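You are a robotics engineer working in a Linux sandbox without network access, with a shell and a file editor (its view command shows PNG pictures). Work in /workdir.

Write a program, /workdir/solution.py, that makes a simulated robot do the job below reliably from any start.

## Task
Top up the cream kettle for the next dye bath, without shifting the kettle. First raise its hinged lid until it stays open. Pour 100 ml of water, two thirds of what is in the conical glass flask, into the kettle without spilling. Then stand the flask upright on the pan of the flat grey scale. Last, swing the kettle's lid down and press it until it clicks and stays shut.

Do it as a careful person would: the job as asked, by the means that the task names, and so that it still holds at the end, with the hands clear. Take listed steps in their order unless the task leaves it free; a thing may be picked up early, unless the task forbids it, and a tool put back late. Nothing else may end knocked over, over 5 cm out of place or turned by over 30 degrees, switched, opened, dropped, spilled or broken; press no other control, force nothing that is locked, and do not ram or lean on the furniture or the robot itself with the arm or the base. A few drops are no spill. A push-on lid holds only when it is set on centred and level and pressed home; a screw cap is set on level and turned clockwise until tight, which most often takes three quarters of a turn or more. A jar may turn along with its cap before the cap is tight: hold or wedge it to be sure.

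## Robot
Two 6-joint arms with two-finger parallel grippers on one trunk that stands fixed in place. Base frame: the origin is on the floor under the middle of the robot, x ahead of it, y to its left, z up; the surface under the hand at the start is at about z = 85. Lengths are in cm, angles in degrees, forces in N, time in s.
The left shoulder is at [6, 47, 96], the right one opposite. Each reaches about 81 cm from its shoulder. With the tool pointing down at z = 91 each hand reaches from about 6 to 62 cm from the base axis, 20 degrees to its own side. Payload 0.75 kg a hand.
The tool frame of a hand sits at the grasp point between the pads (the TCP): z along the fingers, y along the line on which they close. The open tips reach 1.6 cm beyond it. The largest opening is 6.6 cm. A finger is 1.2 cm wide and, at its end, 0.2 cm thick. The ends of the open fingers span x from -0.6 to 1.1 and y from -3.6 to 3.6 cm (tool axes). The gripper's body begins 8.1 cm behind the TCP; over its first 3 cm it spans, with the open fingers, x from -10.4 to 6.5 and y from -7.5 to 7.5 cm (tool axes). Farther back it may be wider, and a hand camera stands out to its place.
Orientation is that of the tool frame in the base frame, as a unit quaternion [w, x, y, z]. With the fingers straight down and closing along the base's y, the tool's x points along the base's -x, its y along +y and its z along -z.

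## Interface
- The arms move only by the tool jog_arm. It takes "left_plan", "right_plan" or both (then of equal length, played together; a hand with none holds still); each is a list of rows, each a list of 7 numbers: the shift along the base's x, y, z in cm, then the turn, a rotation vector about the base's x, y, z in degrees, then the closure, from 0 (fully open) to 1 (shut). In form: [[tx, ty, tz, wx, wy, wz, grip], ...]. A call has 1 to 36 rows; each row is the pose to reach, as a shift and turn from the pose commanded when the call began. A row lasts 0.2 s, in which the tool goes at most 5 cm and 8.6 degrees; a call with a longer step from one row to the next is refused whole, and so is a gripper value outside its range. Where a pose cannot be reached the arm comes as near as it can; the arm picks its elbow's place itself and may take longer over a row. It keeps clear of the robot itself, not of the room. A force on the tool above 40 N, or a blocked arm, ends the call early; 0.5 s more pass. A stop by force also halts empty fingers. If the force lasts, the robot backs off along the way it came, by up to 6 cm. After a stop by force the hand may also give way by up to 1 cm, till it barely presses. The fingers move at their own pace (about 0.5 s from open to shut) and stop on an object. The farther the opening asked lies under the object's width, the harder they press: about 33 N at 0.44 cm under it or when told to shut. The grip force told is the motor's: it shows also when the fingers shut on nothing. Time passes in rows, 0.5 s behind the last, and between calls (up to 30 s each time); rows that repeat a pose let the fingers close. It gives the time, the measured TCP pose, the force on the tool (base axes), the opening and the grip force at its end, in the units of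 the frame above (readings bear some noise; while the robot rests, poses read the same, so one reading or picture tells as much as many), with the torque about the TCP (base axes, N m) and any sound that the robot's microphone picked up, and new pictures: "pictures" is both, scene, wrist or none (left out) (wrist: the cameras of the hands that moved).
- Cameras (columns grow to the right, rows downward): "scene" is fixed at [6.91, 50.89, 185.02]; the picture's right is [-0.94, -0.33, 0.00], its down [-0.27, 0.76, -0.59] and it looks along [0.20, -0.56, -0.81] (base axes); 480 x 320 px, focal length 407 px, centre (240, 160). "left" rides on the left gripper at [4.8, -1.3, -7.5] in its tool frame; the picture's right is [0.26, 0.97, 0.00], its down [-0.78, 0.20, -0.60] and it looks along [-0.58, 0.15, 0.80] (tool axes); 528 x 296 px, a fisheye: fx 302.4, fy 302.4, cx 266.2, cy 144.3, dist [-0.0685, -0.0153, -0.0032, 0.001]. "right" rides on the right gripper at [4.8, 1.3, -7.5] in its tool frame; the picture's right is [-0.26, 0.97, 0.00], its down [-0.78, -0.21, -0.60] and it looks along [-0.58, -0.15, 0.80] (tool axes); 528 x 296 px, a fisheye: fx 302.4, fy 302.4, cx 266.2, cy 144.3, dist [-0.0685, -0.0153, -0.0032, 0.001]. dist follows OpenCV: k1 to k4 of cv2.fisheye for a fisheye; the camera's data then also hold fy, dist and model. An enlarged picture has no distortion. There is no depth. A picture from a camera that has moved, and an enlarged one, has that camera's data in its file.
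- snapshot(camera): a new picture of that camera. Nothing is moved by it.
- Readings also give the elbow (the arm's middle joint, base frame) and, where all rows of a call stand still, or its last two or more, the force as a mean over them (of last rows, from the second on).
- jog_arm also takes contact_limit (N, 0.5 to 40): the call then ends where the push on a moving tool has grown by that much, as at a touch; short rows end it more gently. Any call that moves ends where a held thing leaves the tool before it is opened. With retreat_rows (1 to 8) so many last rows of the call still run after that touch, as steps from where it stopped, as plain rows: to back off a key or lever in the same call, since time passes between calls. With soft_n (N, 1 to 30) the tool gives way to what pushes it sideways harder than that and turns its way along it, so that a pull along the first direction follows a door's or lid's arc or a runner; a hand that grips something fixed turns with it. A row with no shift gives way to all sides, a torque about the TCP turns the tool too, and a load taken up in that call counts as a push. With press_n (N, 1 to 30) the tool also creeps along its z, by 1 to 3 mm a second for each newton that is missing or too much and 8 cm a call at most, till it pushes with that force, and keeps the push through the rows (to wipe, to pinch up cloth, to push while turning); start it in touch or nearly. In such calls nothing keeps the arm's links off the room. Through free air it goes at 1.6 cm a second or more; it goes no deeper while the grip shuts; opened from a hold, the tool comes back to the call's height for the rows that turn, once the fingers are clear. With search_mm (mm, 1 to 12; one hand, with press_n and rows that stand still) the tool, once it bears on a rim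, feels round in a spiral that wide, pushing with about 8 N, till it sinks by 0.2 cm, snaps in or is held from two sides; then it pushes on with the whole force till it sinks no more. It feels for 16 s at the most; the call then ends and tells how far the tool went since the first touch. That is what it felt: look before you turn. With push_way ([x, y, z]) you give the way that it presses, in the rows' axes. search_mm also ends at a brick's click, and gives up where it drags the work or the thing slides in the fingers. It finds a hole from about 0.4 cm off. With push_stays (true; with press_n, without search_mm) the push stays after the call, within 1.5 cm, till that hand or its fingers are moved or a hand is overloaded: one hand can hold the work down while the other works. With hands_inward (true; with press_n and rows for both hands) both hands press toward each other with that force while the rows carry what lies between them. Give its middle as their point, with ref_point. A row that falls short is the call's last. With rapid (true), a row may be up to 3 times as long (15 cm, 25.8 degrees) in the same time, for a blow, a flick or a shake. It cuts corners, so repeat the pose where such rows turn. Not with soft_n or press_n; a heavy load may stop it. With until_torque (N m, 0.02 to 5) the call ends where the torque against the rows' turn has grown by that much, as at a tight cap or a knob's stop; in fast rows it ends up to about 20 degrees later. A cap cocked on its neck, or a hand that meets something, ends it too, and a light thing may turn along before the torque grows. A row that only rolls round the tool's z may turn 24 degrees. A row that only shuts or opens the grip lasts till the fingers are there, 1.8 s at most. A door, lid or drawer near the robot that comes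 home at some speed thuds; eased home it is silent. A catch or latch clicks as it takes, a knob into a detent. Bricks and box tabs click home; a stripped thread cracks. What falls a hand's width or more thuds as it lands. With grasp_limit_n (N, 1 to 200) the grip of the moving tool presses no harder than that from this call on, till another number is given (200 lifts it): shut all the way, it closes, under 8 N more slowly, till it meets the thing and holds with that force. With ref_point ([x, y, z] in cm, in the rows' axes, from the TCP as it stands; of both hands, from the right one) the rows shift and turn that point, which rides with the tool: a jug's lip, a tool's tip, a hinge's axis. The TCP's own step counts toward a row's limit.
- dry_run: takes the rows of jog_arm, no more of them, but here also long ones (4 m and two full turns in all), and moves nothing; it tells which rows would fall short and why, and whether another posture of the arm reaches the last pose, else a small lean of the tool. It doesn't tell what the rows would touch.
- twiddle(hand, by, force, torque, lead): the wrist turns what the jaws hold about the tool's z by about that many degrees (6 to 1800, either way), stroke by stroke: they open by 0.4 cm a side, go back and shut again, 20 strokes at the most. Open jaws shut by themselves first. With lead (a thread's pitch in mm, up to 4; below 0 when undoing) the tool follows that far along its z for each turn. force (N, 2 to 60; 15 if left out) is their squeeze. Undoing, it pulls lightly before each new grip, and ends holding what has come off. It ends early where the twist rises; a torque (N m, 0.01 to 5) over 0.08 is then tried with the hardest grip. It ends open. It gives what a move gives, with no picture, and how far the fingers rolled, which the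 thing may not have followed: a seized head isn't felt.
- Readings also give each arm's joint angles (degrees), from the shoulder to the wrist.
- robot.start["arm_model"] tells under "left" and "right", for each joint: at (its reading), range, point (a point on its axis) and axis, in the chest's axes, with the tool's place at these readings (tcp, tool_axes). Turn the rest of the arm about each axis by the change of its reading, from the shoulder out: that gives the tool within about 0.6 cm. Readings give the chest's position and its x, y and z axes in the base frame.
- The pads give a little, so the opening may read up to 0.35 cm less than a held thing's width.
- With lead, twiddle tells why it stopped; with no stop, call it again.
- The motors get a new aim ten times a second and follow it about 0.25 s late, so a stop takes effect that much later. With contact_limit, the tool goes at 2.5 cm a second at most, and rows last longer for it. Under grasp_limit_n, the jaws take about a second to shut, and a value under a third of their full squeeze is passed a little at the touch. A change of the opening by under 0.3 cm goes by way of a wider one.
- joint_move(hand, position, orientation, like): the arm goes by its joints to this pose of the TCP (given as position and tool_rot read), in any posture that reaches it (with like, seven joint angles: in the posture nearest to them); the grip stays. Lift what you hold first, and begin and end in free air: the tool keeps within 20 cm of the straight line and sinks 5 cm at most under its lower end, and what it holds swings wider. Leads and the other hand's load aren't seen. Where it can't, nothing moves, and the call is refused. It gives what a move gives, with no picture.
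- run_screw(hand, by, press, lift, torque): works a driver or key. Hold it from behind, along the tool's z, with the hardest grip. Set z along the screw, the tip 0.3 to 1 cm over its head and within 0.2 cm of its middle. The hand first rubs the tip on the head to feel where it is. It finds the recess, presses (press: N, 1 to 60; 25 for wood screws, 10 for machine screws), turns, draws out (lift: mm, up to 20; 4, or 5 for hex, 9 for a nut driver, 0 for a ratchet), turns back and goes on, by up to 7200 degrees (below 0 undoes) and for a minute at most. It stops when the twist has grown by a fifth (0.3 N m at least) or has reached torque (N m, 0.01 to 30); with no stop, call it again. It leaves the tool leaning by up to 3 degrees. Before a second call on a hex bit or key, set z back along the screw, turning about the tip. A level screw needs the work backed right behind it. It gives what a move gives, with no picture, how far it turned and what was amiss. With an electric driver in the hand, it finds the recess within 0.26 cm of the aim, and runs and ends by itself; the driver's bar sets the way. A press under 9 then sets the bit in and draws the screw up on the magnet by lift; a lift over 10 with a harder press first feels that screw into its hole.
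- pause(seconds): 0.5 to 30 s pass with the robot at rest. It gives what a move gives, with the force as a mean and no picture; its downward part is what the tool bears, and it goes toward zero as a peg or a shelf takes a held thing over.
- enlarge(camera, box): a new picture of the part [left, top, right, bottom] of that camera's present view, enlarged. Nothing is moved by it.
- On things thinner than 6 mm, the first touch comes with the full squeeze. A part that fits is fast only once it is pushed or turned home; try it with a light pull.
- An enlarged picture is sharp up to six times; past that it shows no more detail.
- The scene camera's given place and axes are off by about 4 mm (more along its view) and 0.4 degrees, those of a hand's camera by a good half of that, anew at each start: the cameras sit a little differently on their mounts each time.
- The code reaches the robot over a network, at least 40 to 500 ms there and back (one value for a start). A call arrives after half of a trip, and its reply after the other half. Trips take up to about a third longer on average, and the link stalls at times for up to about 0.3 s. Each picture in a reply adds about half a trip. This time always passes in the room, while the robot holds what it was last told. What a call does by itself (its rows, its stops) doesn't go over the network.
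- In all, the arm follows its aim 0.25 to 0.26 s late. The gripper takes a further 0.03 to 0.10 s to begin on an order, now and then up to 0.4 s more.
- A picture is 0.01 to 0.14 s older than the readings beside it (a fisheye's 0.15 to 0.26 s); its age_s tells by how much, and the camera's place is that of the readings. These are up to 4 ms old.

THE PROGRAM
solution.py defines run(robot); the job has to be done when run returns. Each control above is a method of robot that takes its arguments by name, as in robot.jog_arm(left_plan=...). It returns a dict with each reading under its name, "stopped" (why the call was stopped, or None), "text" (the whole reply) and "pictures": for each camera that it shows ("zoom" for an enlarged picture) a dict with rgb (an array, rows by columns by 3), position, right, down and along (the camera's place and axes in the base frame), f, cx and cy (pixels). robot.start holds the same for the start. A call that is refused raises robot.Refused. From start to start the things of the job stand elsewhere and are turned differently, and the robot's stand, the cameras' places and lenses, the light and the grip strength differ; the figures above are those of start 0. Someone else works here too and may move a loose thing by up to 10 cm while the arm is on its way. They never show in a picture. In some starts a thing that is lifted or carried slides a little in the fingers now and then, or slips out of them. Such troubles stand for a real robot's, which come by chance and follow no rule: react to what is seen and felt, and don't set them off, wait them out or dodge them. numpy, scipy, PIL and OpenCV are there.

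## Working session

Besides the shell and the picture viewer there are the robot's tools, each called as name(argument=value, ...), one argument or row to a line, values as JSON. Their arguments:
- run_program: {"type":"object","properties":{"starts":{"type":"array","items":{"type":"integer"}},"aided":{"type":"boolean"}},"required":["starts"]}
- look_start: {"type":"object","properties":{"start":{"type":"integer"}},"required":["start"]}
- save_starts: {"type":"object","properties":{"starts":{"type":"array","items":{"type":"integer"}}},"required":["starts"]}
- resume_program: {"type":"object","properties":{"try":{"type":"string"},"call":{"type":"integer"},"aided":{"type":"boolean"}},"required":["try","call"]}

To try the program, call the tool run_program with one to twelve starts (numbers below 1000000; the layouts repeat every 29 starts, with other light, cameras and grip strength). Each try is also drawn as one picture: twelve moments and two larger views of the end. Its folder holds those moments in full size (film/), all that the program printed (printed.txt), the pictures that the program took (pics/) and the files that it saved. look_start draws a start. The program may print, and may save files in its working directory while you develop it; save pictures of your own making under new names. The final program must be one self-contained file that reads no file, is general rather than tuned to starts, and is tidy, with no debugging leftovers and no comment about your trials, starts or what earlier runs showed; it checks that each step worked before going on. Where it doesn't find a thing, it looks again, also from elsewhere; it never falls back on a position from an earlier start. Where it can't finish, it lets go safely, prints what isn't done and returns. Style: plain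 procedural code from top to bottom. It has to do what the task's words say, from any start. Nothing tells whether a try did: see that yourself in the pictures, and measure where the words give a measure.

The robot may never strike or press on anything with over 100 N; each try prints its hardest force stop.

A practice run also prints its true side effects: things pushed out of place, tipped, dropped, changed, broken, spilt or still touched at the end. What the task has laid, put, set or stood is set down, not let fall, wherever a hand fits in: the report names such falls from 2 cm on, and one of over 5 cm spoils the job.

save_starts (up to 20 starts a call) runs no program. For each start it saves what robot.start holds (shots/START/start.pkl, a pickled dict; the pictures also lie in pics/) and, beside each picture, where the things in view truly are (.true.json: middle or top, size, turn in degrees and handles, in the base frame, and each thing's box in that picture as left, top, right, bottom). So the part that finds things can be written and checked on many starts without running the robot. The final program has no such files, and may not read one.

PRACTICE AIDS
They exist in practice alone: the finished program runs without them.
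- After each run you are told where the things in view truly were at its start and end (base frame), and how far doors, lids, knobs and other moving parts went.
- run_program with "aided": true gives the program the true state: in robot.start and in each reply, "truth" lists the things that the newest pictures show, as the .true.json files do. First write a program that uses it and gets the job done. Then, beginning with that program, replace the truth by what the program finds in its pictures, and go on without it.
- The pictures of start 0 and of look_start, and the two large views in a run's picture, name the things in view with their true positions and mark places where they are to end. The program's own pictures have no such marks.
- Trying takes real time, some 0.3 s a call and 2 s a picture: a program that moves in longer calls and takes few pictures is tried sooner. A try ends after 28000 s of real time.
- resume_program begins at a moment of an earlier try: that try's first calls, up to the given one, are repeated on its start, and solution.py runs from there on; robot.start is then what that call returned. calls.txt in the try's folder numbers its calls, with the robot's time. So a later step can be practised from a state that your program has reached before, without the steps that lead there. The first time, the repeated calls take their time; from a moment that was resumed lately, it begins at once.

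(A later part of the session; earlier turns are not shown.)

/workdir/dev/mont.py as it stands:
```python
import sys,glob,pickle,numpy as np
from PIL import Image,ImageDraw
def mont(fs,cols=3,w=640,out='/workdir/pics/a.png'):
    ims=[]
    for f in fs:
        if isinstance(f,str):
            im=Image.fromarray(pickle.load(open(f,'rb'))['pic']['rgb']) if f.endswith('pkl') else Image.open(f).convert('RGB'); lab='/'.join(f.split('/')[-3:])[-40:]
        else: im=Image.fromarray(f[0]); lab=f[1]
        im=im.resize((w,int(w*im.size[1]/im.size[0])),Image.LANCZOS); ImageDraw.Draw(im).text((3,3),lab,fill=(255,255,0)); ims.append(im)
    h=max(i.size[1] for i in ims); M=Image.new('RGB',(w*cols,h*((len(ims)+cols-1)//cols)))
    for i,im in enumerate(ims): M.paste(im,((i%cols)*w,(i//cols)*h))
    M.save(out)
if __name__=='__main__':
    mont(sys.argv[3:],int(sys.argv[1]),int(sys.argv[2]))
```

View /workdir/pics/a.png

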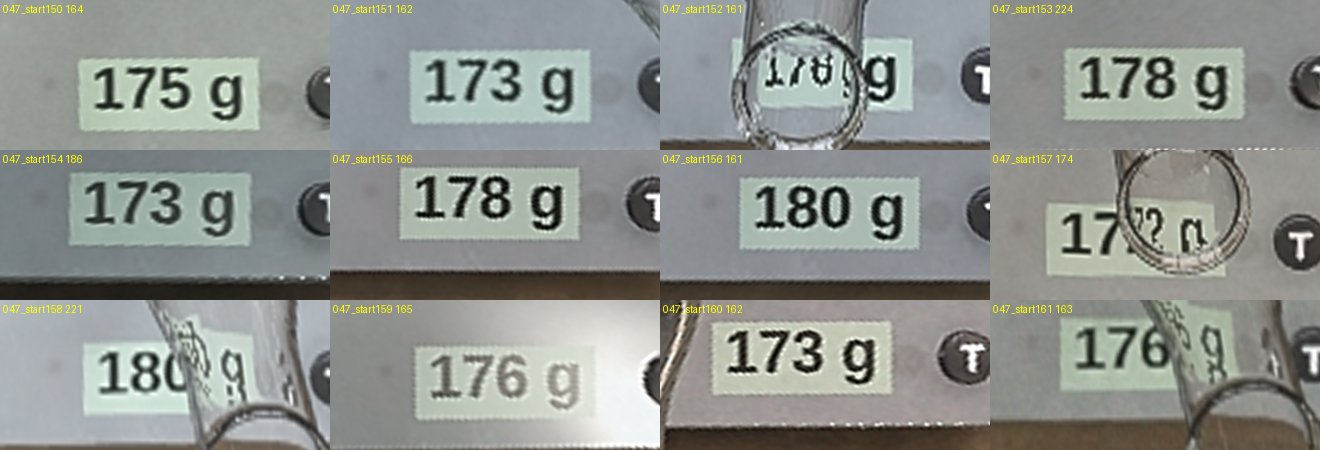

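View /workdir/runs/047_start153/film.png

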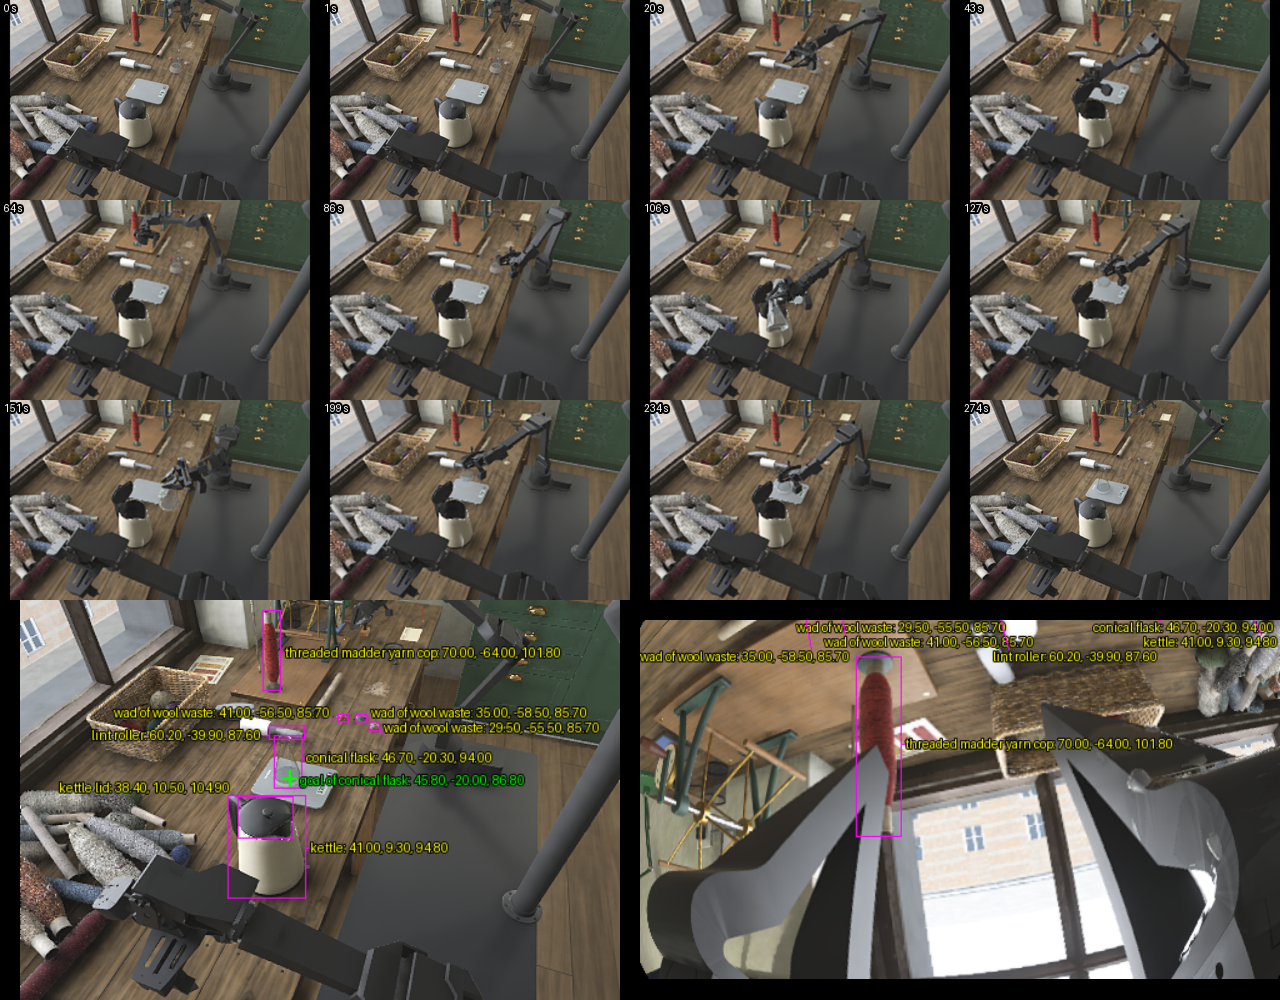

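run_program(
  starts=[162,163,164,165,166,167,168,169,170],
)

```text
start 162: the program ran to its end; ended at 236 s after 161 calls; force stops 0; side effects: none; picture: runs/048_start162/film.png
truly, at the start (base frame, cm): kettle lid middle [34.0, 15.1, 104.9], turned to -0.0 degrees (shut 0.0, open 82.0); conical flask middle [42.1, -27.3, 92.2], turned -26.0 degrees; kettle middle [31.4, 14.0, 94.8], turned -156.0 degrees; yarn scale pan top [45.8, -10.0, 86.8], turned -90.0 degrees; wad of wool waste middle [29.5, -45.5, 85.7], turned 10.0 degrees; wad of wool waste middle [35.0, -48.5, 85.7], turned -40.0 degrees; wad of wool waste middle [41.0, -46.5, 85.7], turned -90.0 degrees; empty paper tube middle [50.0, -59.0, 86.4], turned 90.0 degrees; kettle switch middle [25.3, 21.9, 87.2], turned to -0.0 degrees (shut 0.0, open 14.0); lint roller middle [60.2, -29.9, 87.6], turned 0.0 degrees; yarn scale tare button middle [35.4, -15.5, 86.9], slid to -0.0 (shut 0.0, open 0.2); threaded madder yarn cop middle [70.0, -54.0, 101.8], turned -90.0 degrees
truly, at the end (base frame, cm): kettle lid middle [33.9, 15.1, 104.9], turned to -0.0 degrees (shut 0.0, open 82.0); conical flask middle [45.7, -9.9, 94.0], turned 7.0 degrees; kettle middle [31.4, 14.0, 94.8], turned -157.0 degrees; yarn scale pan top [45.8, -10.0, 86.8], turned -90.0 degrees; wad of wool waste middle [35.0, -48.5, 85.7], turned -40.0 degrees; wad of wool waste middle [29.5, -45.5, 85.7], turned 10.0 degrees; wad of wool waste middle [41.0, -46.5, 85.7], turned -90.0 degrees; empty paper tube middle [50.0, -59.0, 86.4], turned 90.0 degrees; threaded madder yarn cop middle [70.0, -54.0, 101.8], turned -90.0 degrees
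truly, parts that move: kettle lid turns from 0 (shut) to 82 (open) degrees: -0 at the start, -0 to 82 on the way, -0 at the end; kettle switch turns from 0 (shut) to 14 (open) degrees: -0 at the start, -0 to -0 on the way, 0 at the end; yarn scale tare button slides from 0 (shut) to 2 (open) mm: -0 at the start, -0 to -0 on the way, -0 at the end; lint roller drum turns from 0 (shut) to 360 (open) degrees: -0 at the start, -0 to -0 on the way, -0 at the end; stapler arm turns from 0 (shut) to 9 (open) degrees: -0 at the start, -0 to -0 on the way, -0 at the end
Done: about 98 ml poured, the flask on the scale, the lid shut.

start 163: the program ran to its end; ended at 278 s after 173 calls; force stops 0; side effects: none; picture: runs/048_start163/film.png
truly, at the start (base frame, cm): kettle lid middle [44.2, 8.4, 104.9], turned to -0.0 degrees (shut 0.0, open 82.0); conical flask middle [36.7, -35.0, 92.2], turned -85.0 degrees; kettle middle [46.9, 9.3, 94.8], turned 20.0 degrees; yarn scale pan top [50.8, -15.0, 86.8], turned -90.0 degrees; wad of wool waste middle [34.5, -50.5, 85.7], turned 10.0 degrees; wad of wool waste middle [40.0, -53.5, 85.7], turned -40.0 degrees; wad of wool waste middle [46.0, -51.5, 85.7], turned -90.0 degrees; yarn scale tare button middle [40.4, -20.5, 86.9], slid to -0.0 (shut 0.0, open 0.2); empty paper tube middle [55.0, -64.0, 86.4], turned 90.0 degrees; lint roller middle [65.2, -34.9, 87.6], turned 0.0 degrees
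truly, at the end (base frame, cm): kettle lid middle [44.2, 8.3, 104.9], turned to -0.0 degrees (shut 0.0, open 82.0); conical flask middle [50.8, -15.3, 94.0], turned -76.0 degrees; kettle middle [46.8, 9.2, 94.8], turned 20.0 degrees; yarn scale pan top [50.8, -15.0, 86.8], turned -90.0 degrees; wad of wool waste middle [34.5, -50.5, 85.7], turned 10.0 degrees; wad of wool waste middle [40.0, -53.5, 85.7], turned -40.0 degrees; wad of wool waste middle [46.0, -51.5, 85.7], turned -90.0 degrees
truly, parts that move: kettle lid turns from 0 (shut) to 82 (open) degrees: -0 at the start, -0 to 82 on the way, -0 at the end; yarn scale tare button slides from 0 (shut) to 2 (open) mm: -0 at the start, -0 to -0 on the way, -0 at the end; kettle switch turns from 0 (shut) to 14 (open) degrees: -0 at the start, -0 to -0 on the way, 0 at the end; lint roller drum turns from 0 (shut) to 360 (open) degrees: -0 at the start, -0 to -0 on the way, -0 at the end; stapler arm turns from 0 (shut) to 9 (open) degrees: -0 at the start, -0 to -0 on the way, -0 at the end
Done: about 96 ml poured, the flask on the scale, the lid shut.

start 164: the program ran to its end; ended at 327 s after 218 calls; force stops 0; side effects: none; picture: runs/048_start164/film.png
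truly, at the start (base frame, cm): kettle lid middle [44.7, 10.1, 104.9], turned to -0.0 degrees (shut 0.0, open 82.0); conical flask middle [34.5, -45.8, 92.2], turned -62.0 degrees; kettle middle [44.6, 7.3, 94.8], turned -92.0 degrees; yarn scale pan top [45.8, -20.0, 86.8], turned -90.0 degrees; wad of wool waste middle [29.5, -55.5, 85.7], turned 10.0 degrees; wad of wool waste middle [35.0, -58.5, 85.7], turned -40.0 degrees; wad of wool waste middle [41.0, -56.5, 85.7], turned -90.0 degrees; yarn scale tare button middle [35.4, -25.5, 86.9], slid to -0.0 (shut 0.0, open 0.2); lint roller middle [60.2, -39.9, 87.6], turned 0.0 degrees; empty paper tube middle [50.0, -69.0, 86.4], turned 90.0 degrees; rust yarn cop middle [53.5, 67.5, 87.6], turned 83.0 degrees; yarn scale middle [44.0, -20.0, 85.9], turned -90.0 degrees
truly, at the end (base frame, cm): kettle lid middle [44.7, 10.1, 104.9], turned to -0.0 degrees (shut 0.0, open 82.0); conical flask middle [45.9, -19.4, 94.0], turned -50.0 degrees; kettle middle [44.6, 7.3, 94.8], turned -92.0 degrees; yarn scale pan top [45.8, -20.0, 86.8], turned -90.0 degrees; wad of wool waste middle [29.5, -55.5, 85.7], turned 10.0 degrees; wad of wool waste middle [41.0, -56.5, 85.7], turned -90.0 degrees; wad of wool waste middle [35.0, -58.5, 85.7], turned -40.0 degrees; lint roller middle [60.2, -39.9, 87.6], turned 0.0 degrees; yarn scale tare button middle [35.4, -25.5, 86.9], slid to -0.0 (shut 0.0, open 0.2); threaded madder yarn cop middle [70.0, -64.0, 101.8], turned -90.0 degrees
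truly, parts that move: kettle lid turns from 0 (shut) to 82 (open) degrees: -0 at the start, -0 to 82 on the way, -0 at the end; yarn scale tare button slides from 0 (shut) to 2 (open) mm: -0 at the start, -0 to -0 on the way, -0 at the end; kettle switch turns from 0 (shut) to 14 (open) degrees: -0 at the start, -0 to -0 on the way, 0 at the end; lint roller drum turns from 0 (shut) to 360 (open) degrees: -0 at the start, -0 to -0 on the way, -0 at the end; stapler arm turns from 0 (shut) to 9 (open) degrees: -0 at the start, -0 to -0 on the way, -0 at the end
Done: about 99 ml poured, the flask on the scale, the lid shut.

start 165: the program ran to its end; ended at 239 s after 181 calls; force stops 0; side effects: none; picture: runs/048_start165/film.png
truly, at the start (base frame, cm): kettle lid middle [37.8, 11.2, 104.9], turned to -0.0 degrees (shut 0.0, open 82.0); conical flask middle [41.5, -42.1, 92.2], turned -70.0 degrees; kettle middle [36.2, 8.9, 94.8], turned -124.0 degrees; yarn scale pan top [45.8, -15.0, 86.8], turned -90.0 degrees; wad of wool waste middle [29.5, -50.5, 85.7], turned 10.0 degrees; wad of wool waste middle [35.0, -53.5, 85.7], turned -40.0 degrees; wad of wool waste middle [41.0, -51.5, 85.7], turned -90.0 degrees; empty paper tube middle [50.0, -64.0, 86.4], turned 90.0 degrees; yarn scale tare button middle [35.4, -20.5, 86.9], slid to -0.0 (shut 0.0, open 0.2); lint roller middle [60.2, -34.9, 87.6], turned 0.0 degrees; rust yarn cop middle [53.5, 72.5, 87.6], turned 83.0 degrees; threaded madder yarn cop middle [70.0, -59.0, 101.8], turned -90.0 degrees
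truly, at the end (base frame, cm): kettle lid middle [37.7, 11.3, 104.9], turned to -0.0 degrees (shut 0.0, open 82.0); conical flask middle [45.9, -14.5, 94.0], turned -26.0 degrees; kettle middle [36.1, 9.0, 94.8], turned -123.0 degrees; yarn scale pan top [45.8, -15.0, 86.8], turned -90.0 degrees; wad of wool waste middle [41.0, -51.5, 85.7], turned -90.0 degrees; wad of wool waste middle [35.0, -53.5, 85.7], turned -40.0 degrees; wad of wool waste middle [29.5, -50.5, 85.7], turned 10.0 degrees; lint roller middle [60.2, -34.9, 87.6], turned 0.0 degrees; threaded madder yarn cop middle [70.0, -59.0, 101.8], turned -90.0 degrees; empty paper tube middle [50.0, -64.0, 86.4], turned 90.0 degrees; yarn scale tare button middle [35.4, -20.5, 86.9], slid to -0.0 (shut 0.0, open 0.2)
truly, parts that move: kettle lid turns from 0 (shut) to 82 (open) degrees: -0 at the start, -0 to 82 on the way, -0 at the end; yarn scale tare button slides from 0 (shut) to 2 (open) mm: -0 at the start, -0 to -0 on the way, -0 at the end; kettle switch turns from 0 (shut) to 14 (open) degrees: -0 at the start, -0 to -0 on the way, 0 at the end; lint roller drum turns from 0 (shut) to 360 (open) degrees: -0 at the start, -0 to -0 on the way, -0 at the end; reel crank turns from 0 (shut) to 360 (open) degrees: 0 at the start, 0 to 0 on the way, 0 at the end; stapler arm turns from 0 (shut) to 9 (open) degrees: -0 at the start, -0 to -0 on the way, -0 at the end
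Done: about 96 ml poured, the flask on the scale, the lid shut.

start 166: the program ran to its end; ended at 262 s after 206 calls; force stops 0; side effects: none; picture: runs/048_start166/film.png
truly, at the start (base frame, cm): kettle lid middle [38.4, 14.6, 104.9], turned to -0.0 degrees (shut 0.0, open 82.0); conical flask middle [32.7, -30.5, 92.2], turned 31.0 degrees; kettle middle [35.9, 13.3, 94.8], turned -151.0 degrees; yarn scale pan top [45.8, -15.0, 86.8], turned -90.0 degrees; wad of wool waste middle [29.5, -50.5, 85.7], turned 10.0 degrees; wad of wool waste middle [35.0, -53.5, 85.7], turned -40.0 degrees; wad of wool waste middle [41.0, -51.5, 85.7], turned -90.0 degrees; kettle switch middle [29.2, 20.6, 87.2], turned to -0.0 degrees (shut 0.0, open 14.0); empty paper tube middle [50.0, -64.0, 86.4], turned 90.0 degrees; yarn scale tare button middle [35.4, -20.5, 86.9], slid to -0.0 (shut 0.0, open 0.2); lint roller middle [60.2, -34.9, 87.6], turned 0.0 degrees; threaded madder yarn cop middle [70.0, -59.0, 101.8], turned -90.0 degrees; rust yarn cop middle [53.5, 72.5, 87.6], turned 83.0 degrees
truly, at the end (base frame, cm): kettle lid middle [38.1, 14.8, 104.9], turned to -0.0 degrees (shut 0.0, open 82.0); conical flask middle [45.8, -15.1, 94.0], turned 82.0 degrees; kettle middle [35.6, 13.5, 94.8], turned -153.0 degrees; yarn scale pan top [45.8, -15.0, 86.8], turned -90.0 degrees; wad of wool waste middle [35.0, -53.5, 85.7], turned -40.0 degrees; wad of wool waste middle [29.5, -50.5, 85.7], turned 10.0 degrees; wad of wool waste middle [41.0, -51.5, 85.7], turned -90.0 degrees; threaded madder yarn cop middle [70.0, -59.0, 101.8], turned -90.0 degrees; lint roller middle [60.2, -34.9, 87.6], turned 0.0 degrees; empty paper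 tube middle [50.0, -64.0, 86.4], turned 90.0 degrees
truly, parts that move: kettle lid turns from 0 (shut) to 82 (open) degrees: -0 at the start, -0 to 82 on the way, -0 at the end; kettle switch turns from 0 (shut) to 14 (open) degrees: -0 at the start, -0 to -0 on the way, 0 at the end; yarn scale tare button slides from 0 (shut) to 2 (open) mm: -0 at the start, -0 to -0 on the way, -0 at the end; lint roller drum turns from 0 (shut) to 360 (open) degrees: -0 at the start, -0 to -0 on the way, -0 at the end; stapler arm turns from 0 (shut) to 9 (open) degrees: -0 at the start, -0 to -0 on the way, -0 at the end
Done: about 100 ml poured, the flask on the scale, the lid shut.

start 167: the program ran to its end; ended at 217 s after 167 calls; force stops 0; side effects: none; picture: runs/048_start167/film.png
truly, at the start (base frame, cm): kettle lid middle [32.8, 11.3, 104.9], turned to -0.0 degrees (shut 0.0, open 82.0); conical flask middle [27.5, -37.5, 92.2], turned -54.0 degrees; kettle middle [32.0, 14.0, 94.8], turned 107.0 degrees; yarn scale pan top [45.8, -20.0, 86.8], turned -90.0 degrees; wad of wool waste middle [29.5, -55.5, 85.7], turned 10.0 degrees; wad of wool waste middle [35.0, -58.5, 85.7], turned -40.0 degrees; wad of wool waste middle [41.0, -56.5, 85.7], turned -90.0 degrees; yarn scale tare button middle [35.4, -25.5, 86.9], slid to -0.0 (shut 0.0, open 0.2); lint roller middle [60.2, -39.9, 87.6], turned 0.0 degrees; empty paper tube middle [50.0, -69.0, 86.4], turned 90.0 degrees; kettle switch middle [40.6, 19.1, 87.2], turned to -0.0 degrees (shut 0.0, open 14.0); rust yarn cop middle [53.5, 67.5, 87.6], turned 83.0 degrees; yarn scale middle [44.0, -20.0, 85.9], turned -90.0 degrees
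truly, at the end (base frame, cm): kettle lid middle [32.7, 11.3, 104.9], turned to -0.0 degrees (shut 0.0, open 82.0); conical flask middle [46.1, -20.1, 94.0], turned -13.0 degrees; kettle middle [32.0, 14.0, 94.8], turned 107.0 degrees; yarn scale pan top [45.8, -20.0, 86.8], turned -90.0 degrees; wad of wool waste middle [29.5, -55.5, 85.7], turned 10.0 degrees; wad of wool waste middle [41.0, -56.5, 85.7], turned -90.0 degrees; wad of wool waste middle [35.0, -58.5, 85.7], turned -40.0 degrees; lint roller middle [60.2, -39.9, 87.6], turned 0.0 degrees; yarn scale tare button middle [35.4, -25.5, 86.9], slid to -0.0 (shut 0.0, open 0.2)
truly, parts that move: kettle lid turns from 0 (shut) to 82 (open) degrees: -0 at the start, -0 to 81.8 on the way, -0 at the end; yarn scale tare button slides from 0 (shut) to 2 (open) mm: -0 at the start, -0 to -0 on the way, -0 at the end; kettle switch turns from 0 (shut) to 14 (open) degrees: -0 at the start, -0 to -0 on the way, 0 at the end; lint roller drum turns from 0 (shut) to 360 (open) degrees: -0 at the start, -0 to -0 on the way, -0 at the end; left bench drawer slides from 0 (shut) to 330 (open) mm: 0 at the start, 0 to 0 on the way, 0 at the end; stapler arm turns from 0 (shut) to 9 (open) degrees: -0 at the start, -0 to -0 on the way, -0 at the end
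Done: about 95 ml poured, the flask on the scale, the lid shut.

start 168: the program ran to its end; ended at 227 s after 195 calls; force stops 0; side effects: none; picture: runs/048_start168/film.png
truly, at the start (base frame, cm): kettle lid middle [38.0, 2.7, 104.9], turned to -0.0 degrees (shut 0.0, open 82.0); conical flask middle [25.7, -45.8, 92.2], turned -77.0 degrees; kettle middle [40.8, 3.0, 94.8], turned 8.0 degrees; yarn scale pan top [45.8, -20.0, 86.8], turned -90.0 degrees; wad of wool waste middle [29.5, -55.5, 85.7], turned 10.0 degrees; wad of wool waste middle [35.0, -58.5, 85.7], turned -40.0 degrees; wad of wool waste middle [41.0, -56.5, 85.7], turned -90.0 degrees; yarn scale tare button middle [35.4, -25.5, 86.9], slid to -0.0 (shut 0.0, open 0.2); lint roller middle [60.2, -39.9, 87.6], turned 0.0 degrees; empty paper tube middle [50.0, -69.0, 86.4], turned 90.0 degrees; rust yarn cop middle [53.5, 67.5, 87.6], turned 83.0 degrees; yarn scale middle [44.0, -20.0, 85.9], turned -90.0 degrees
truly, at the end (base frame, cm): kettle lid middle [38.0, 2.7, 104.9], turned to -0.0 degrees (shut 0.0, open 82.0); conical flask middle [45.9, -19.9, 94.0], turned -100.0 degrees; kettle middle [40.8, 3.0, 94.8], turned 7.0 degrees; yarn scale pan top [45.8, -20.0, 86.8], turned -90.0 degrees; wad of wool waste middle [29.5, -55.5, 85.7], turned 10.0 degrees; wad of wool waste middle [41.0, -56.5, 85.7], turned -90.0 degrees; wad of wool waste middle [35.0, -58.5, 85.7], turned -40.0 degrees; lint roller middle [60.2, -39.9, 87.6], turned 0.0 degrees; yarn scale tare button middle [35.4, -25.5, 86.9], slid to -0.0 (shut 0.0, open 0.2); threaded madder yarn cop middle [70.0, -64.0, 101.8], turned -90.0 degrees
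truly, parts that move: kettle lid turns from 0 (shut) to 82 (open) degrees: -0 at the start, -0 to 81.9 on the way, -0 at the end; yarn scale tare button slides from 0 (shut) to 2 (open) mm: -0 at the start, -0 to -0 on the way, -0 at the end; kettle switch turns from 0 (shut) to 14 (open) degrees: -0 at the start, -0 to -0 on the way, 0 at the end; lint roller drum turns from 0 (shut) to 360 (open) degrees: -0 at the start, -0 to -0 on the way, -0 at the end; stapler arm turns from 0 (shut) to 9 (open) degrees: -0 at the start, -0 to -0 on the way, -0 at the end
Done: about 96 ml poured, the flask on the scale, the lid shut.

start 169: the program ran to its end; ended at 201 s after 166 calls; force stops 0; side effects: none; picture: runs/048_start169/film.png
truly, at the start (base frame, cm): kettle lid middle [32.9, 11.8, 104.9], turned to -0.0 degrees (shut 0.0, open 82.0); conical flask middle [36.8, -35.8, 92.2], turned 149.0 degrees; kettle middle [33.0, 14.6, 94.8], turned 88.0 degrees; yarn scale pan top [45.8, -10.0, 86.8], turned -90.0 degrees; wad of wool waste middle [29.5, -45.5, 85.7], turned 10.0 degrees; wad of wool waste middle [35.0, -48.5, 85.7], turned -40.0 degrees; wad of wool waste middle [41.0, -46.5, 85.7], turned -90.0 degrees; empty paper tube middle [50.0, -59.0, 86.4], turned 90.0 degrees; lint roller middle [60.2, -29.9, 87.6], turned 0.0 degrees; threaded madder yarn cop middle [70.0, -54.0, 101.8], turned -90.0 degrees; yarn scale tare button middle [35.4, -15.5, 86.9], slid to -0.0 (shut 0.0, open 0.2); kettle switch middle [42.7, 16.8, 87.2], turned to -0.0 degrees (shut 0.0, open 14.0)
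truly, at the end (base frame, cm): kettle lid middle [32.9, 11.8, 104.9], turned to -0.0 degrees (shut 0.0, open 82.0); conical flask middle [45.8, -9.9, 94.0], turned -171.0 degrees; kettle middle [33.0, 14.6, 94.8], turned 88.0 degrees; yarn scale pan top [45.8, -10.0, 86.8], turned -90.0 degrees; wad of wool waste middle [35.0, -48.5, 85.7], turned -40.0 degrees; wad of wool waste middle [41.0, -46.5, 85.7], turned -90.0 degrees; wad of wool waste middle [29.5, -45.5, 85.7], turned 10.0 degrees; threaded madder yarn cop middle [70.0, -54.0, 101.8], turned -90.0 degrees; empty paper tube middle [50.0, -59.0, 86.4], turned 90.0 degrees
truly, parts that move: kettle lid turns from 0 (shut) to 82 (open) degrees: -0 at the start, -0 to 82 on the way, -0 at the end; yarn scale tare button slides from 0 (shut) to 2 (open) mm: -0 at the start, -0 to -0 on the way, -0 at the end; kettle switch turns from 0 (shut) to 14 (open) degrees: -0 at the start, -0 to -0 on the way, 0 at the end; left bench drawer slides from 0 (shut) to 330 (open) mm: 0 at the start, 0 to 0 on the way, 0 at the end; lint roller drum turns from 0 (shut) to 360 (open) degrees: -0 at the start, -0 to -0 on the way, -0 at the end; stapler arm turns from 0 (shut) to 9 (open) degrees: -0 at the start, -0 to -0 on the way, -0 at the end
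Done: about 100 ml poured, the flask on the scale, the lid shut.

start 170: the program ran to its end; ended at 181 s after 166 calls; force stops 0; side effects: none; picture: runs/048_start170/film.png
truly, at the start (base frame, cm): kettle lid middle [36.8, 13.7, 104.9], turned to -0.0 degrees (shut 0.0, open 82.0); conical flask middle [38.3, -30.5, 92.2], turned -25.0 degrees; kettle middle [39.6, 13.5, 94.8], turned -3.0 degrees; yarn scale pan top [50.8, -15.0, 86.8], turned -90.0 degrees; wad of wool waste middle [34.5, -50.5, 85.7], turned 10.0 degrees; wad of wool waste middle [40.0, -53.5, 85.7], turned -40.0 degrees; wad of wool waste middle [46.0, -51.5, 85.7], turned -90.0 degrees; yarn scale tare button middle [40.4, -20.5, 86.9], slid to -0.0 (shut 0.0, open 0.2); empty paper tube middle [55.0, -64.0, 86.4], turned 90.0 degrees; lint roller middle [65.2, -34.9, 87.6], turned 0.0 degrees
truly, at the end (base frame, cm): kettle lid middle [36.8, 13.7, 104.9], turned to -0.0 degrees (shut 0.0, open 82.0); conical flask middle [50.8, -14.8, 94.0], turned -11.0 degrees; kettle middle [39.6, 13.5, 94.8], turned -4.0 degrees; yarn scale pan top [50.8, -15.0, 86.8], turned -90.0 degrees; wad of wool waste middle [34.5, -50.5, 85.7], turned 10.0 degrees; wad of wool waste middle [40.0, -53.5, 85.7], turned -40.0 degrees; wad of wool waste middle [46.0, -51.5, 85.7], turned -90.0 degrees
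truly, parts that move: kettle lid turns from 0 (shut) to 82 (open) degrees: -0 at the start, -0 to 81.9 on the way, -0 at the end; yarn scale tare button slides from 0 (shut) to 2 (open) mm: -0 at the start, -0 to -0 on the way, -0 at the end; kettle switch turns from 0 (shut) to 14 (open) degrees: -0 at the start, -0 to -0 on the way, 0 at the end; lint roller drum turns from 0 (shut) to 360 (open) degrees: -0 at the start, -0 to -0 on the way, -0 at the end; stapler arm turns from 0 (shut) to 9 (open) degrees: -0 at the start, -0 to -0 on the way, -0 at the end
Done: about 98 ml poured, the flask on the scale, the lid shut.
```

run_program(
  starts=[171,172,173,174,175,176,177,178],
)

```text
start 171: the program ran to its end; ended at 250 s after 161 calls; force stops 0; side effects: none; picture: runs/049_start171/film.png
truly, at the start (base frame, cm): kettle lid middle [32.1, 6.1, 104.9], turned to -0.0 degrees (shut 0.0, open 82.0); conical flask middle [30.4, -40.6, 92.2], turned -147.0 degrees; kettle middle [33.0, 8.8, 94.8], turned 71.0 degrees; yarn scale pan top [45.8, -15.0, 86.8], turned -90.0 degrees; wad of wool waste middle [29.5, -50.5, 85.7], turned 10.0 degrees; wad of wool waste middle [35.0, -53.5, 85.7], turned -40.0 degrees; wad of wool waste middle [41.0, -51.5, 85.7], turned -90.0 degrees; empty paper tube middle [50.0, -64.0, 86.4], turned 90.0 degrees; yarn scale tare button middle [35.4, -20.5, 86.9], slid to -0.0 (shut 0.0, open 0.2); lint roller middle [60.2, -34.9, 87.6], turned 0.0 degrees; threaded madder yarn cop middle [70.0, -59.0, 101.8], turned -90.0 degrees; rust yarn cop middle [53.5, 72.5, 87.6], turned 83.0 degrees
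truly, at the end (base frame, cm): kettle lid middle [32.1, 6.2, 104.9], turned to -0.0 degrees (shut 0.0, open 82.0); conical flask middle [45.6, -15.0, 94.0], turned -88.0 degrees; kettle middle [33.0, 8.9, 94.8], turned 71.0 degrees; yarn scale pan top [45.8, -15.0, 86.8], turned -90.0 degrees; wad of wool waste middle [35.0, -53.5, 85.7], turned -40.0 degrees; wad of wool waste middle [29.5, -50.5, 85.7], turned 10.0 degrees; wad of wool waste middle [41.0, -51.5, 85.7], turned -90.0 degrees; threaded madder yarn cop middle [70.0, -59.0, 101.8], turned -90.0 degrees; lint roller middle [60.2, -34.9, 87.6], turned 0.0 degrees; empty paper tube middle [50.0, -64.0, 86.4], turned 90.0 degrees
truly, parts that move: kettle lid turns from 0 (shut) to 82 (open) degrees: -0 at the start, -0 to 82 on the way, -0 at the end; yarn scale tare button slides from 0 (shut) to 2 (open) mm: -0 at the start, -0 to -0 on the way, -0 at the end; kettle switch turns from 0 (shut) to 14 (open) degrees: -0 at the start, -0 to -0 on the way, 0 at the end; lint roller drum turns from 0 (shut) to 360 (open) degrees: -0 at the start, -0 to -0 on the way, -0 at the end; stapler arm turns from 0 (shut) to 9 (open) degrees: -0 at the start, -0 to -0 on the way, -0 at the end
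Done: about 103 ml poured, the flask on the scale, the lid shut.

start 172: the program ran to its end; ended at 201 s after 152 calls; force stops 0; side effects: none; picture: runs/049_start172/film.png
truly, at the start (base frame, cm): kettle lid middle [38.6, 12.6, 104.9], turned to -0.0 degrees (shut 0.0, open 82.0); conical flask middle [36.2, -27.1, 92.2], turned -28.0 degrees; kettle middle [41.0, 13.9, 94.8], turned 29.0 degrees; yarn scale pan top [50.8, -10.0, 86.8], turned -90.0 degrees; wad of wool waste middle [34.5, -45.5, 85.7], turned 10.0 degrees; wad of wool waste middle [40.0, -48.5, 85.7], turned -40.0 degrees; wad of wool waste middle [46.0, -46.5, 85.7], turned -90.0 degrees; empty paper tube middle [55.0, -59.0, 86.4], turned 90.0 degrees; yarn scale tare button middle [40.4, -15.5, 86.9], slid to -0.0 (shut 0.0, open 0.2); lint roller middle [65.2, -29.9, 87.6], turned 0.0 degrees
truly, at the end (base frame, cm): kettle lid middle [38.5, 12.6, 104.9], turned to -0.0 degrees (shut 0.0, open 82.0); conical flask middle [50.8, -10.0, 94.0], turned -38.0 degrees; kettle middle [41.0, 13.9, 94.8], turned 29.0 degrees; yarn scale pan top [50.8, -10.0, 86.8], turned -90.0 degrees; wad of wool waste middle [34.5, -45.5, 85.7], turned 10.0 degrees; wad of wool waste middle [40.0, -48.5, 85.7], turned -40.0 degrees; wad of wool waste middle [46.0, -46.5, 85.7], turned -90.0 degrees; empty paper tube middle [55.0, -59.0, 86.4], turned 90.0 degrees
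truly, parts that move: kettle lid turns from 0 (shut) to 82 (open) degrees: -0 at the start, -0 to 82 on the way, -0 at the end; yarn scale tare button slides from 0 (shut) to 2 (open) mm: -0 at the start, -0 to -0 on the way, -0 at the end; kettle switch turns from 0 (shut) to 14 (open) degrees: -0 at the start, -0 to -0 on the way, 0 at the end; lint roller drum turns from 0 (shut) to 360 (open) degrees: -0 at the start, -0 to -0 on the way, -0 at the end; stapler arm turns from 0 (shut) to 9 (open) degrees: -0 at the start, -0 to -0 on the way, -0 at the end; reel crank turns from 0 (shut) to 360 (open) degrees: 0 at the start, 0 to 0 on the way, 0 at the end
Done: about 98 ml poured, the flask on the scale, the lid shut.

start 173: the program ran to its end; ended at 258 s after 188 calls; force stops 0; side effects: none; picture: runs/049_start173/film.png
truly, at the start (base frame, cm): kettle lid middle [34.1, 10.7, 104.9], turned to -0.0 degrees (shut 0.0, open 82.0); conical flask middle [37.6, -39.9, 92.2], turned 170.0 degrees; kettle middle [36.7, 11.7, 94.8], turned 22.0 degrees; yarn scale pan top [45.8, -15.0, 86.8], turned -90.0 degrees; wad of wool waste middle [29.5, -50.5, 85.7], turned 10.0 degrees; wad of wool waste middle [35.0, -53.5, 85.7], turned -40.0 degrees; wad of wool waste middle [41.0, -51.5, 85.7], turned -90.0 degrees; empty paper tube middle [50.0, -64.0, 86.4], turned 90.0 degrees; yarn scale tare button middle [35.4, -20.5, 86.9], slid to -0.0 (shut 0.0, open 0.2); lint roller middle [60.2, -34.9, 87.6], turned 0.0 degrees; threaded madder yarn cop middle [70.0, -59.0, 101.8], turned -90.0 degrees; rust yarn cop middle [53.5, 72.5, 87.6], turned 83.0 degrees
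truly, at the end (base frame, cm): kettle lid middle [34.1, 10.7, 104.9], turned to -0.0 degrees (shut 0.0, open 82.0); conical flask middle [45.7, -15.0, 94.0], turned -168.0 degrees; kettle middle [36.7, 11.7, 94.8], turned 22.0 degrees; yarn scale pan top [45.8, -15.0, 86.8], turned -90.0 degrees; wad of wool waste middle [35.0, -53.5, 85.7], turned -40.0 degrees; wad of wool waste middle [29.5, -50.5, 85.7], turned 10.0 degrees; wad of wool waste middle [41.0, -51.5, 85.7], turned -90.0 degrees; threaded madder yarn cop middle [70.0, -59.0, 101.8], turned -90.0 degrees; lint roller middle [60.2, -34.9, 87.6], turned 0.0 degrees; empty paper tube middle [50.0, -64.0, 86.4], turned 90.0 degrees
truly, parts that move: kettle lid turns from 0 (shut) to 82 (open) degrees: -0 at the start, -0 to 81.8 on the way, -0 at the end; yarn scale tare button slides from 0 (shut) to 2 (open) mm: -0 at the start, -0 to -0 on the way, -0 at the end; kettle switch turns from 0 (shut) to 14 (open) degrees: -0 at the start, -0 to -0 on the way, 0 at the end; lint roller drum turns from 0 (shut) to 360 (open) degrees: -0 at the start, -0 to -0 on the way, -0 at the end; stapler arm turns from 0 (shut) to 9 (open) degrees: -0 at the start, -0 to -0 on the way, -0 at the end
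Done: about 99 ml poured, the flask on the scale, the lid shut.

start 174: the program ran to its end; ended at 323 s after 246 calls; force stops 0; side effects: none; picture: runs/049_start174/film.png
truly, at the start (base frame, cm): kettle lid middle [38.3, 14.6, 104.9], turned to -0.0 degrees (shut 0.0, open 82.0); conical flask middle [32.4, -34.5, 92.2], turned 39.0 degrees; kettle middle [35.8, 15.9, 94.8], turned 154.0 degrees; yarn scale pan top [45.8, -10.0, 86.8], turned -90.0 degrees; wad of wool waste middle [29.5, -45.5, 85.7], turned 10.0 degrees; wad of wool waste middle [35.0, -48.5, 85.7], turned -40.0 degrees; wad of wool waste middle [41.0, -46.5, 85.7], turned -90.0 degrees; kettle switch middle [37.9, 25.6, 87.2], turned to -0.0 degrees (shut 0.0, open 14.0); empty paper tube middle [50.0, -59.0, 86.4], turned 90.0 degrees; lint roller middle [60.2, -29.9, 87.6], turned 0.0 degrees; yarn scale tare button middle [35.4, -15.5, 86.9], slid to -0.0 (shut 0.0, open 0.2); threaded madder yarn cop middle [70.0, -54.0, 101.8], turned -90.0 degrees
truly, at the end (base frame, cm): kettle lid middle [38.2, 14.6, 104.9], turned to -0.0 degrees (shut 0.0, open 82.0); conical flask middle [46.9, -11.6, 94.0], turned 84.0 degrees; kettle middle [35.8, 15.9, 94.8], turned 154.0 degrees; yarn scale pan top [45.8, -10.0, 86.8], turned -90.0 degrees; wad of wool waste middle [35.0, -48.5, 85.7], turned -40.0 degrees; wad of wool waste middle [41.0, -46.5, 85.7], turned -90.0 degrees; wad of wool waste middle [29.5, -45.5, 85.7], turned 10.0 degrees; threaded madder yarn cop middle [70.0, -54.0, 101.8], turned -90.0 degrees; empty paper tube middle [50.0, -59.0, 86.4], turned 90.0 degrees; kettle switch middle [37.9, 25.6, 87.2], turned to 0.0 degrees (shut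 0.0, open 14.0)
truly, parts that move: kettle lid turns from 0 (shut) to 82 (open) degrees: -0 at the start, -0 to 82 on the way, -0 at the end; kettle switch turns from 0 (shut) to 14 (open) degrees: -0 at the start, -0 to -0 on the way, 0 at the end; yarn scale tare button slides from 0 (shut) to 2 (open) mm: -0 at the start, -0 to -0 on the way, -0 at the end; left bench drawer slides from 0 (shut) to 330 (open) mm: 0 at the start, 0 to 0 on the way, 0 at the end; lint roller drum turns from 0 (shut) to 360 (open) degrees: -0 at the start, -0 to -0 on the way, -0 at the end; reel crank turns from 0 (shut) to 360 (open) degrees: 0 at the start, 0 to 0 on the way, 0 at the end; stapler arm turns from 0 (shut) to 9 (open) degrees: -0 at the start, -0 to -0 on the way, -0 at the end
The water in the flask cannot be seen: the amount goes by the tilt alone.
Done: about 96 ml poured, the flask on the scale, the lid shut.

start 175: the program ran to its end; ended at 256 s after 205 calls; force stops 0; side effects: none; picture: runs/049_start175/film.png
truly, at the start (base frame, cm): kettle lid middle [34.9, 8.8, 104.9], turned to -0.0 degrees (shut 0.0, open 82.0); conical flask middle [32.0, -39.9, 92.2], turned 145.0 degrees; kettle middle [37.7, 8.4, 94.8], turned -7.0 degrees; yarn scale pan top [45.8, -20.0, 86.8], turned -90.0 degrees; wad of wool waste middle [29.5, -55.5, 85.7], turned 10.0 degrees; wad of wool waste middle [35.0, -58.5, 85.7], turned -40.0 degrees; wad of wool waste middle [41.0, -56.5, 85.7], turned -90.0 degrees; yarn scale tare button middle [35.4, -25.5, 86.9], slid to -0.0 (shut 0.0, open 0.2); lint roller middle [60.2, -39.9, 87.6], turned 0.0 degrees; rust yarn cop middle [53.5, 67.5, 87.6], turned 83.0 degrees; empty paper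 tube middle [50.0, -69.0, 86.4], turned 90.0 degrees; yarn scale middle [44.0, -20.0, 85.9], turned -90.0 degrees
truly, at the end (base frame, cm): kettle lid middle [35.0, 8.8, 104.9], turned to -0.0 degrees (shut 0.0, open 82.0); conical flask middle [45.7, -20.0, 94.0], turned 126.0 degrees; kettle middle [37.8, 8.4, 94.8], turned -7.0 degrees; yarn scale pan top [45.8, -20.0, 86.8], turned -90.0 degrees; wad of wool waste middle [29.5, -55.5, 85.7], turned 10.0 degrees; wad of wool waste middle [35.0, -58.5, 85.7], turned -40.0 degrees; wad of wool waste middle [41.0, -56.5, 85.7], turned -90.0 degrees; lint roller middle [60.2, -39.9, 87.6], turned 0.0 degrees; yarn scale tare button middle [35.4, -25.5, 86.9], slid to -0.0 (shut 0.0, open 0.2)
truly, parts that move: kettle lid turns from 0 (shut) to 82 (open) degrees: -0 at the start, -0 to 82 on the way, -0 at the end; yarn scale tare button slides from 0 (shut) to 2 (open) mm: -0 at the start, -0 to -0 on the way, -0 at the end; kettle switch turns from 0 (shut) to 14 (open) degrees: -0 at the start, -0 to -0 on the way, 0 at the end; lint roller drum turns from 0 (shut) to 360 (open) degrees: -0 at the start, -0 to -0 on the way, -0 at the end; stapler arm turns from 0 (shut) to 9 (open) degrees: -0 at the start, -0 to -0 on the way, -0 at the end
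Done: about 99 ml poured, the flask on the scale, the lid shut.

start 176: the program ran to its end; ended at 357 s after 218 calls; force stops 0; side effects: none; picture: runs/049_start176/film.png
truly, at the start (base frame, cm): kettle lid middle [47.5, 14.4, 104.9], turned to -0.0 degrees (shut 0.0, open 82.0); conical flask middle [36.8, -32.0, 92.2], turned 67.0 degrees; kettle middle [48.6, 11.8, 94.8], turned -65.0 degrees; yarn scale pan top [50.8, -15.0, 86.8], turned -90.0 degrees; wad of wool waste middle [34.5, -50.5, 85.7], turned 10.0 degrees; wad of wool waste middle [40.0, -53.5, 85.7], turned -40.0 degrees; wad of wool waste middle [46.0, -51.5, 85.7], turned -90.0 degrees; yarn scale tare button middle [40.4, -20.5, 86.9], slid to -0.0 (shut 0.0, open 0.2); empty paper tube middle [55.0, -64.0, 86.4], turned 90.0 degrees; lint roller middle [65.2, -34.9, 87.6], turned 0.0 degrees
truly, at the end (base frame, cm): kettle lid middle [47.5, 14.4, 104.9], turned to -0.0 degrees (shut 0.0, open 82.0); conical flask middle [51.1, -14.9, 94.0], turned 61.0 degrees; kettle middle [48.6, 11.8, 94.8], turned -65.0 degrees; yarn scale pan top [50.8, -15.0, 86.8], turned -90.0 degrees; wad of wool waste middle [34.5, -50.5, 85.7], turned 10.0 degrees; wad of wool waste middle [40.0, -53.5, 85.7], turned -40.0 degrees; wad of wool waste middle [46.0, -51.5, 85.7], turned -90.0 degrees
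truly, parts that move: kettle lid turns from 0 (shut) to 82 (open) degrees: -0 at the start, -0 to 82 on the way, -0 at the end; yarn scale tare button slides from 0 (shut) to 2 (open) mm: -0 at the start, -0 to -0 on the way, -0 at the end; kettle switch turns from 0 (shut) to 14 (open) degrees: -0 at the start, -0 to -0 on the way, 0 at the end; lint roller drum turns from 0 (shut) to 360 (open) degrees: -0 at the start, -0 to -0 on the way, -0 at the end; stapler arm turns from 0 (shut) to 9 (open) degrees: -0 at the start, -0 to -0 on the way, -0 at the end
Done: about 104 ml poured, the flask on the scale, the lid shut.

start 177: the program ran to its end; ended at 202 s after 175 calls; force stops 0; side effects: none; picture: runs/049_start177/film.png
truly, at the start (base frame, cm): kettle lid middle [38.0, 11.5, 104.9], turned to -0.0 degrees (shut 0.0, open 82.0); conical flask middle [28.9, -35.0, 92.2], turned 40.0 degrees; kettle middle [38.9, 14.2, 94.8], turned 72.0 degrees; yarn scale pan top [45.8, -15.0, 86.8], turned -90.0 degrees; wad of wool waste middle [29.5, -50.5, 85.7], turned 10.0 degrees; wad of wool waste middle [35.0, -53.5, 85.7], turned -40.0 degrees; wad of wool waste middle [41.0, -51.5, 85.7], turned -90.0 degrees; empty paper tube middle [50.0, -64.0, 86.4], turned 90.0 degrees; yarn scale tare button middle [35.4, -20.5, 86.9], slid to -0.0 (shut 0.0, open 0.2); lint roller middle [60.2, -34.9, 87.6], turned 0.0 degrees; threaded madder yarn cop middle [70.0, -59.0, 101.8], turned -90.0 degrees; rust yarn cop middle [53.5, 72.5, 87.6], turned 83.0 degrees
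truly, at the end (base frame, cm): kettle lid middle [37.9, 11.6, 104.9], turned to -0.0 degrees (shut 0.0, open 82.0); conical flask middle [46.1, -14.9, 94.0], turned 89.0 degrees; kettle middle [38.9, 14.2, 94.8], turned 71.0 degrees; yarn scale pan top [45.8, -15.0, 86.8], turned -90.0 degrees; wad of wool waste middle [35.0, -53.5, 85.7], turned -40.0 degrees; wad of wool waste middle [29.5, -50.5, 85.7], turned 10.0 degrees; wad of wool waste middle [41.0, -51.5, 85.7], turned -90.0 degrees; threaded madder yarn cop middle [70.0, -59.0, 101.8], turned -90.0 degrees; lint roller middle [60.2, -34.9, 87.6], turned 0.0 degrees; empty paper tube middle [50.0, -64.0, 86.4], turned 90.0 degrees
truly, parts that move: kettle lid turns from 0 (shut) to 82 (open) degrees: -0 at the start, -0 to 82 on the way, -0 at the end; yarn scale tare button slides from 0 (shut) to 2 (open) mm: -0 at the start, -0 to -0 on the way, -0 at the end; kettle switch turns from 0 (shut) to 14 (open) degrees: -0 at the start, -0 to -0 on the way, 0 at the end; lint roller drum turns from 0 (shut) to 360 (open) degrees: -0 at the start, -0 to -0 on the way, -0 at the end; stapler arm turns from 0 (shut) to 9 (open) degrees: -0 at the start, -0 to -0 on the way, -0 at the end
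Done: about 95 ml poured, the flask on the scale, the lid shut.

start 178: the program ran to its end; ended at 265 s after 179 calls; force stops 0; side effects: none; picture: runs/049_start178/film.png
truly, at the start (base frame, cm): kettle lid middle [30.3, 2.6, 104.9], turned to -0.0 degrees (shut 0.0, open 82.0); conical flask middle [40.2, -38.2, 92.2], turned 59.0 degrees; kettle middle [33.1, 2.6, 94.8], turned -1.0 degrees; yarn scale pan top [45.8, -20.0, 86.8], turned -90.0 degrees; wad of wool waste middle [29.5, -55.5, 85.7], turned 10.0 degrees; wad of wool waste middle [35.0, -58.5, 85.7], turned -40.0 degrees; wad of wool waste middle [41.0, -56.5, 85.7], turned -90.0 degrees; yarn scale tare button middle [35.4, -25.5, 86.9], slid to -0.0 (shut 0.0, open 0.2); lint roller middle [60.2, -39.9, 87.6], turned 0.0 degrees; empty paper tube middle [50.0, -69.0, 86.4], turned 90.0 degrees; rust yarn cop middle [53.5, 67.5, 87.6], turned 83.0 degrees; yarn scale middle [44.0, -20.0, 85.9], turned -90.0 degrees
truly, at the end (base frame, cm): kettle lid middle [30.2, 2.6, 104.9], turned to -0.0 degrees (shut 0.0, open 82.0); conical flask middle [45.8, -19.5, 94.0], turned 76.0 degrees; kettle middle [33.0, 2.5, 94.8], turned -2.0 degrees; yarn scale pan top [45.8, -20.0, 86.8], turned -90.0 degrees; wad of wool waste middle [29.5, -55.5, 85.7], turned 10.0 degrees; wad of wool waste middle [41.0, -56.5, 85.7], turned -90.0 degrees; wad of wool waste middle [35.0, -58.5, 85.7], turned -40.0 degrees; lint roller middle [60.2, -39.9, 87.6], turned 0.0 degrees; yarn scale tare button middle [35.4, -25.5, 86.9], slid to -0.0 (shut 0.0, open 0.2)
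truly, parts that move: kettle lid turns from 0 (shut) to 82 (open) degrees: -0 at the start, -0 to 82 on the way, -0 at the end; yarn scale tare button slides from 0 (shut) to 2 (open) mm: -0 at the start, -0 to -0 on the way, -0 at the end; kettle switch turns from 0 (shut) to 14 (open) degrees: -0 at the start, -0 to -0 on the way, 0 at the end; lint roller drum turns from 0 (shut) to 360 (open) degrees: -0 at the start, -0 to -0 on the way, -0 at the end; stapler arm turns from 0 (shut) to 9 (open) degrees: -0 at the start, -0 to -0 on the way, -0 at the end
Done: about 100 ml poured, the flask on the scale, the lid shut.
```

```bash
cd /workdir/dev; python3 disp.py 048 049; cd ..; md5sum solution.py
```

```text
0b5c2f243084e6e75de19586a041b124  solution.py
```

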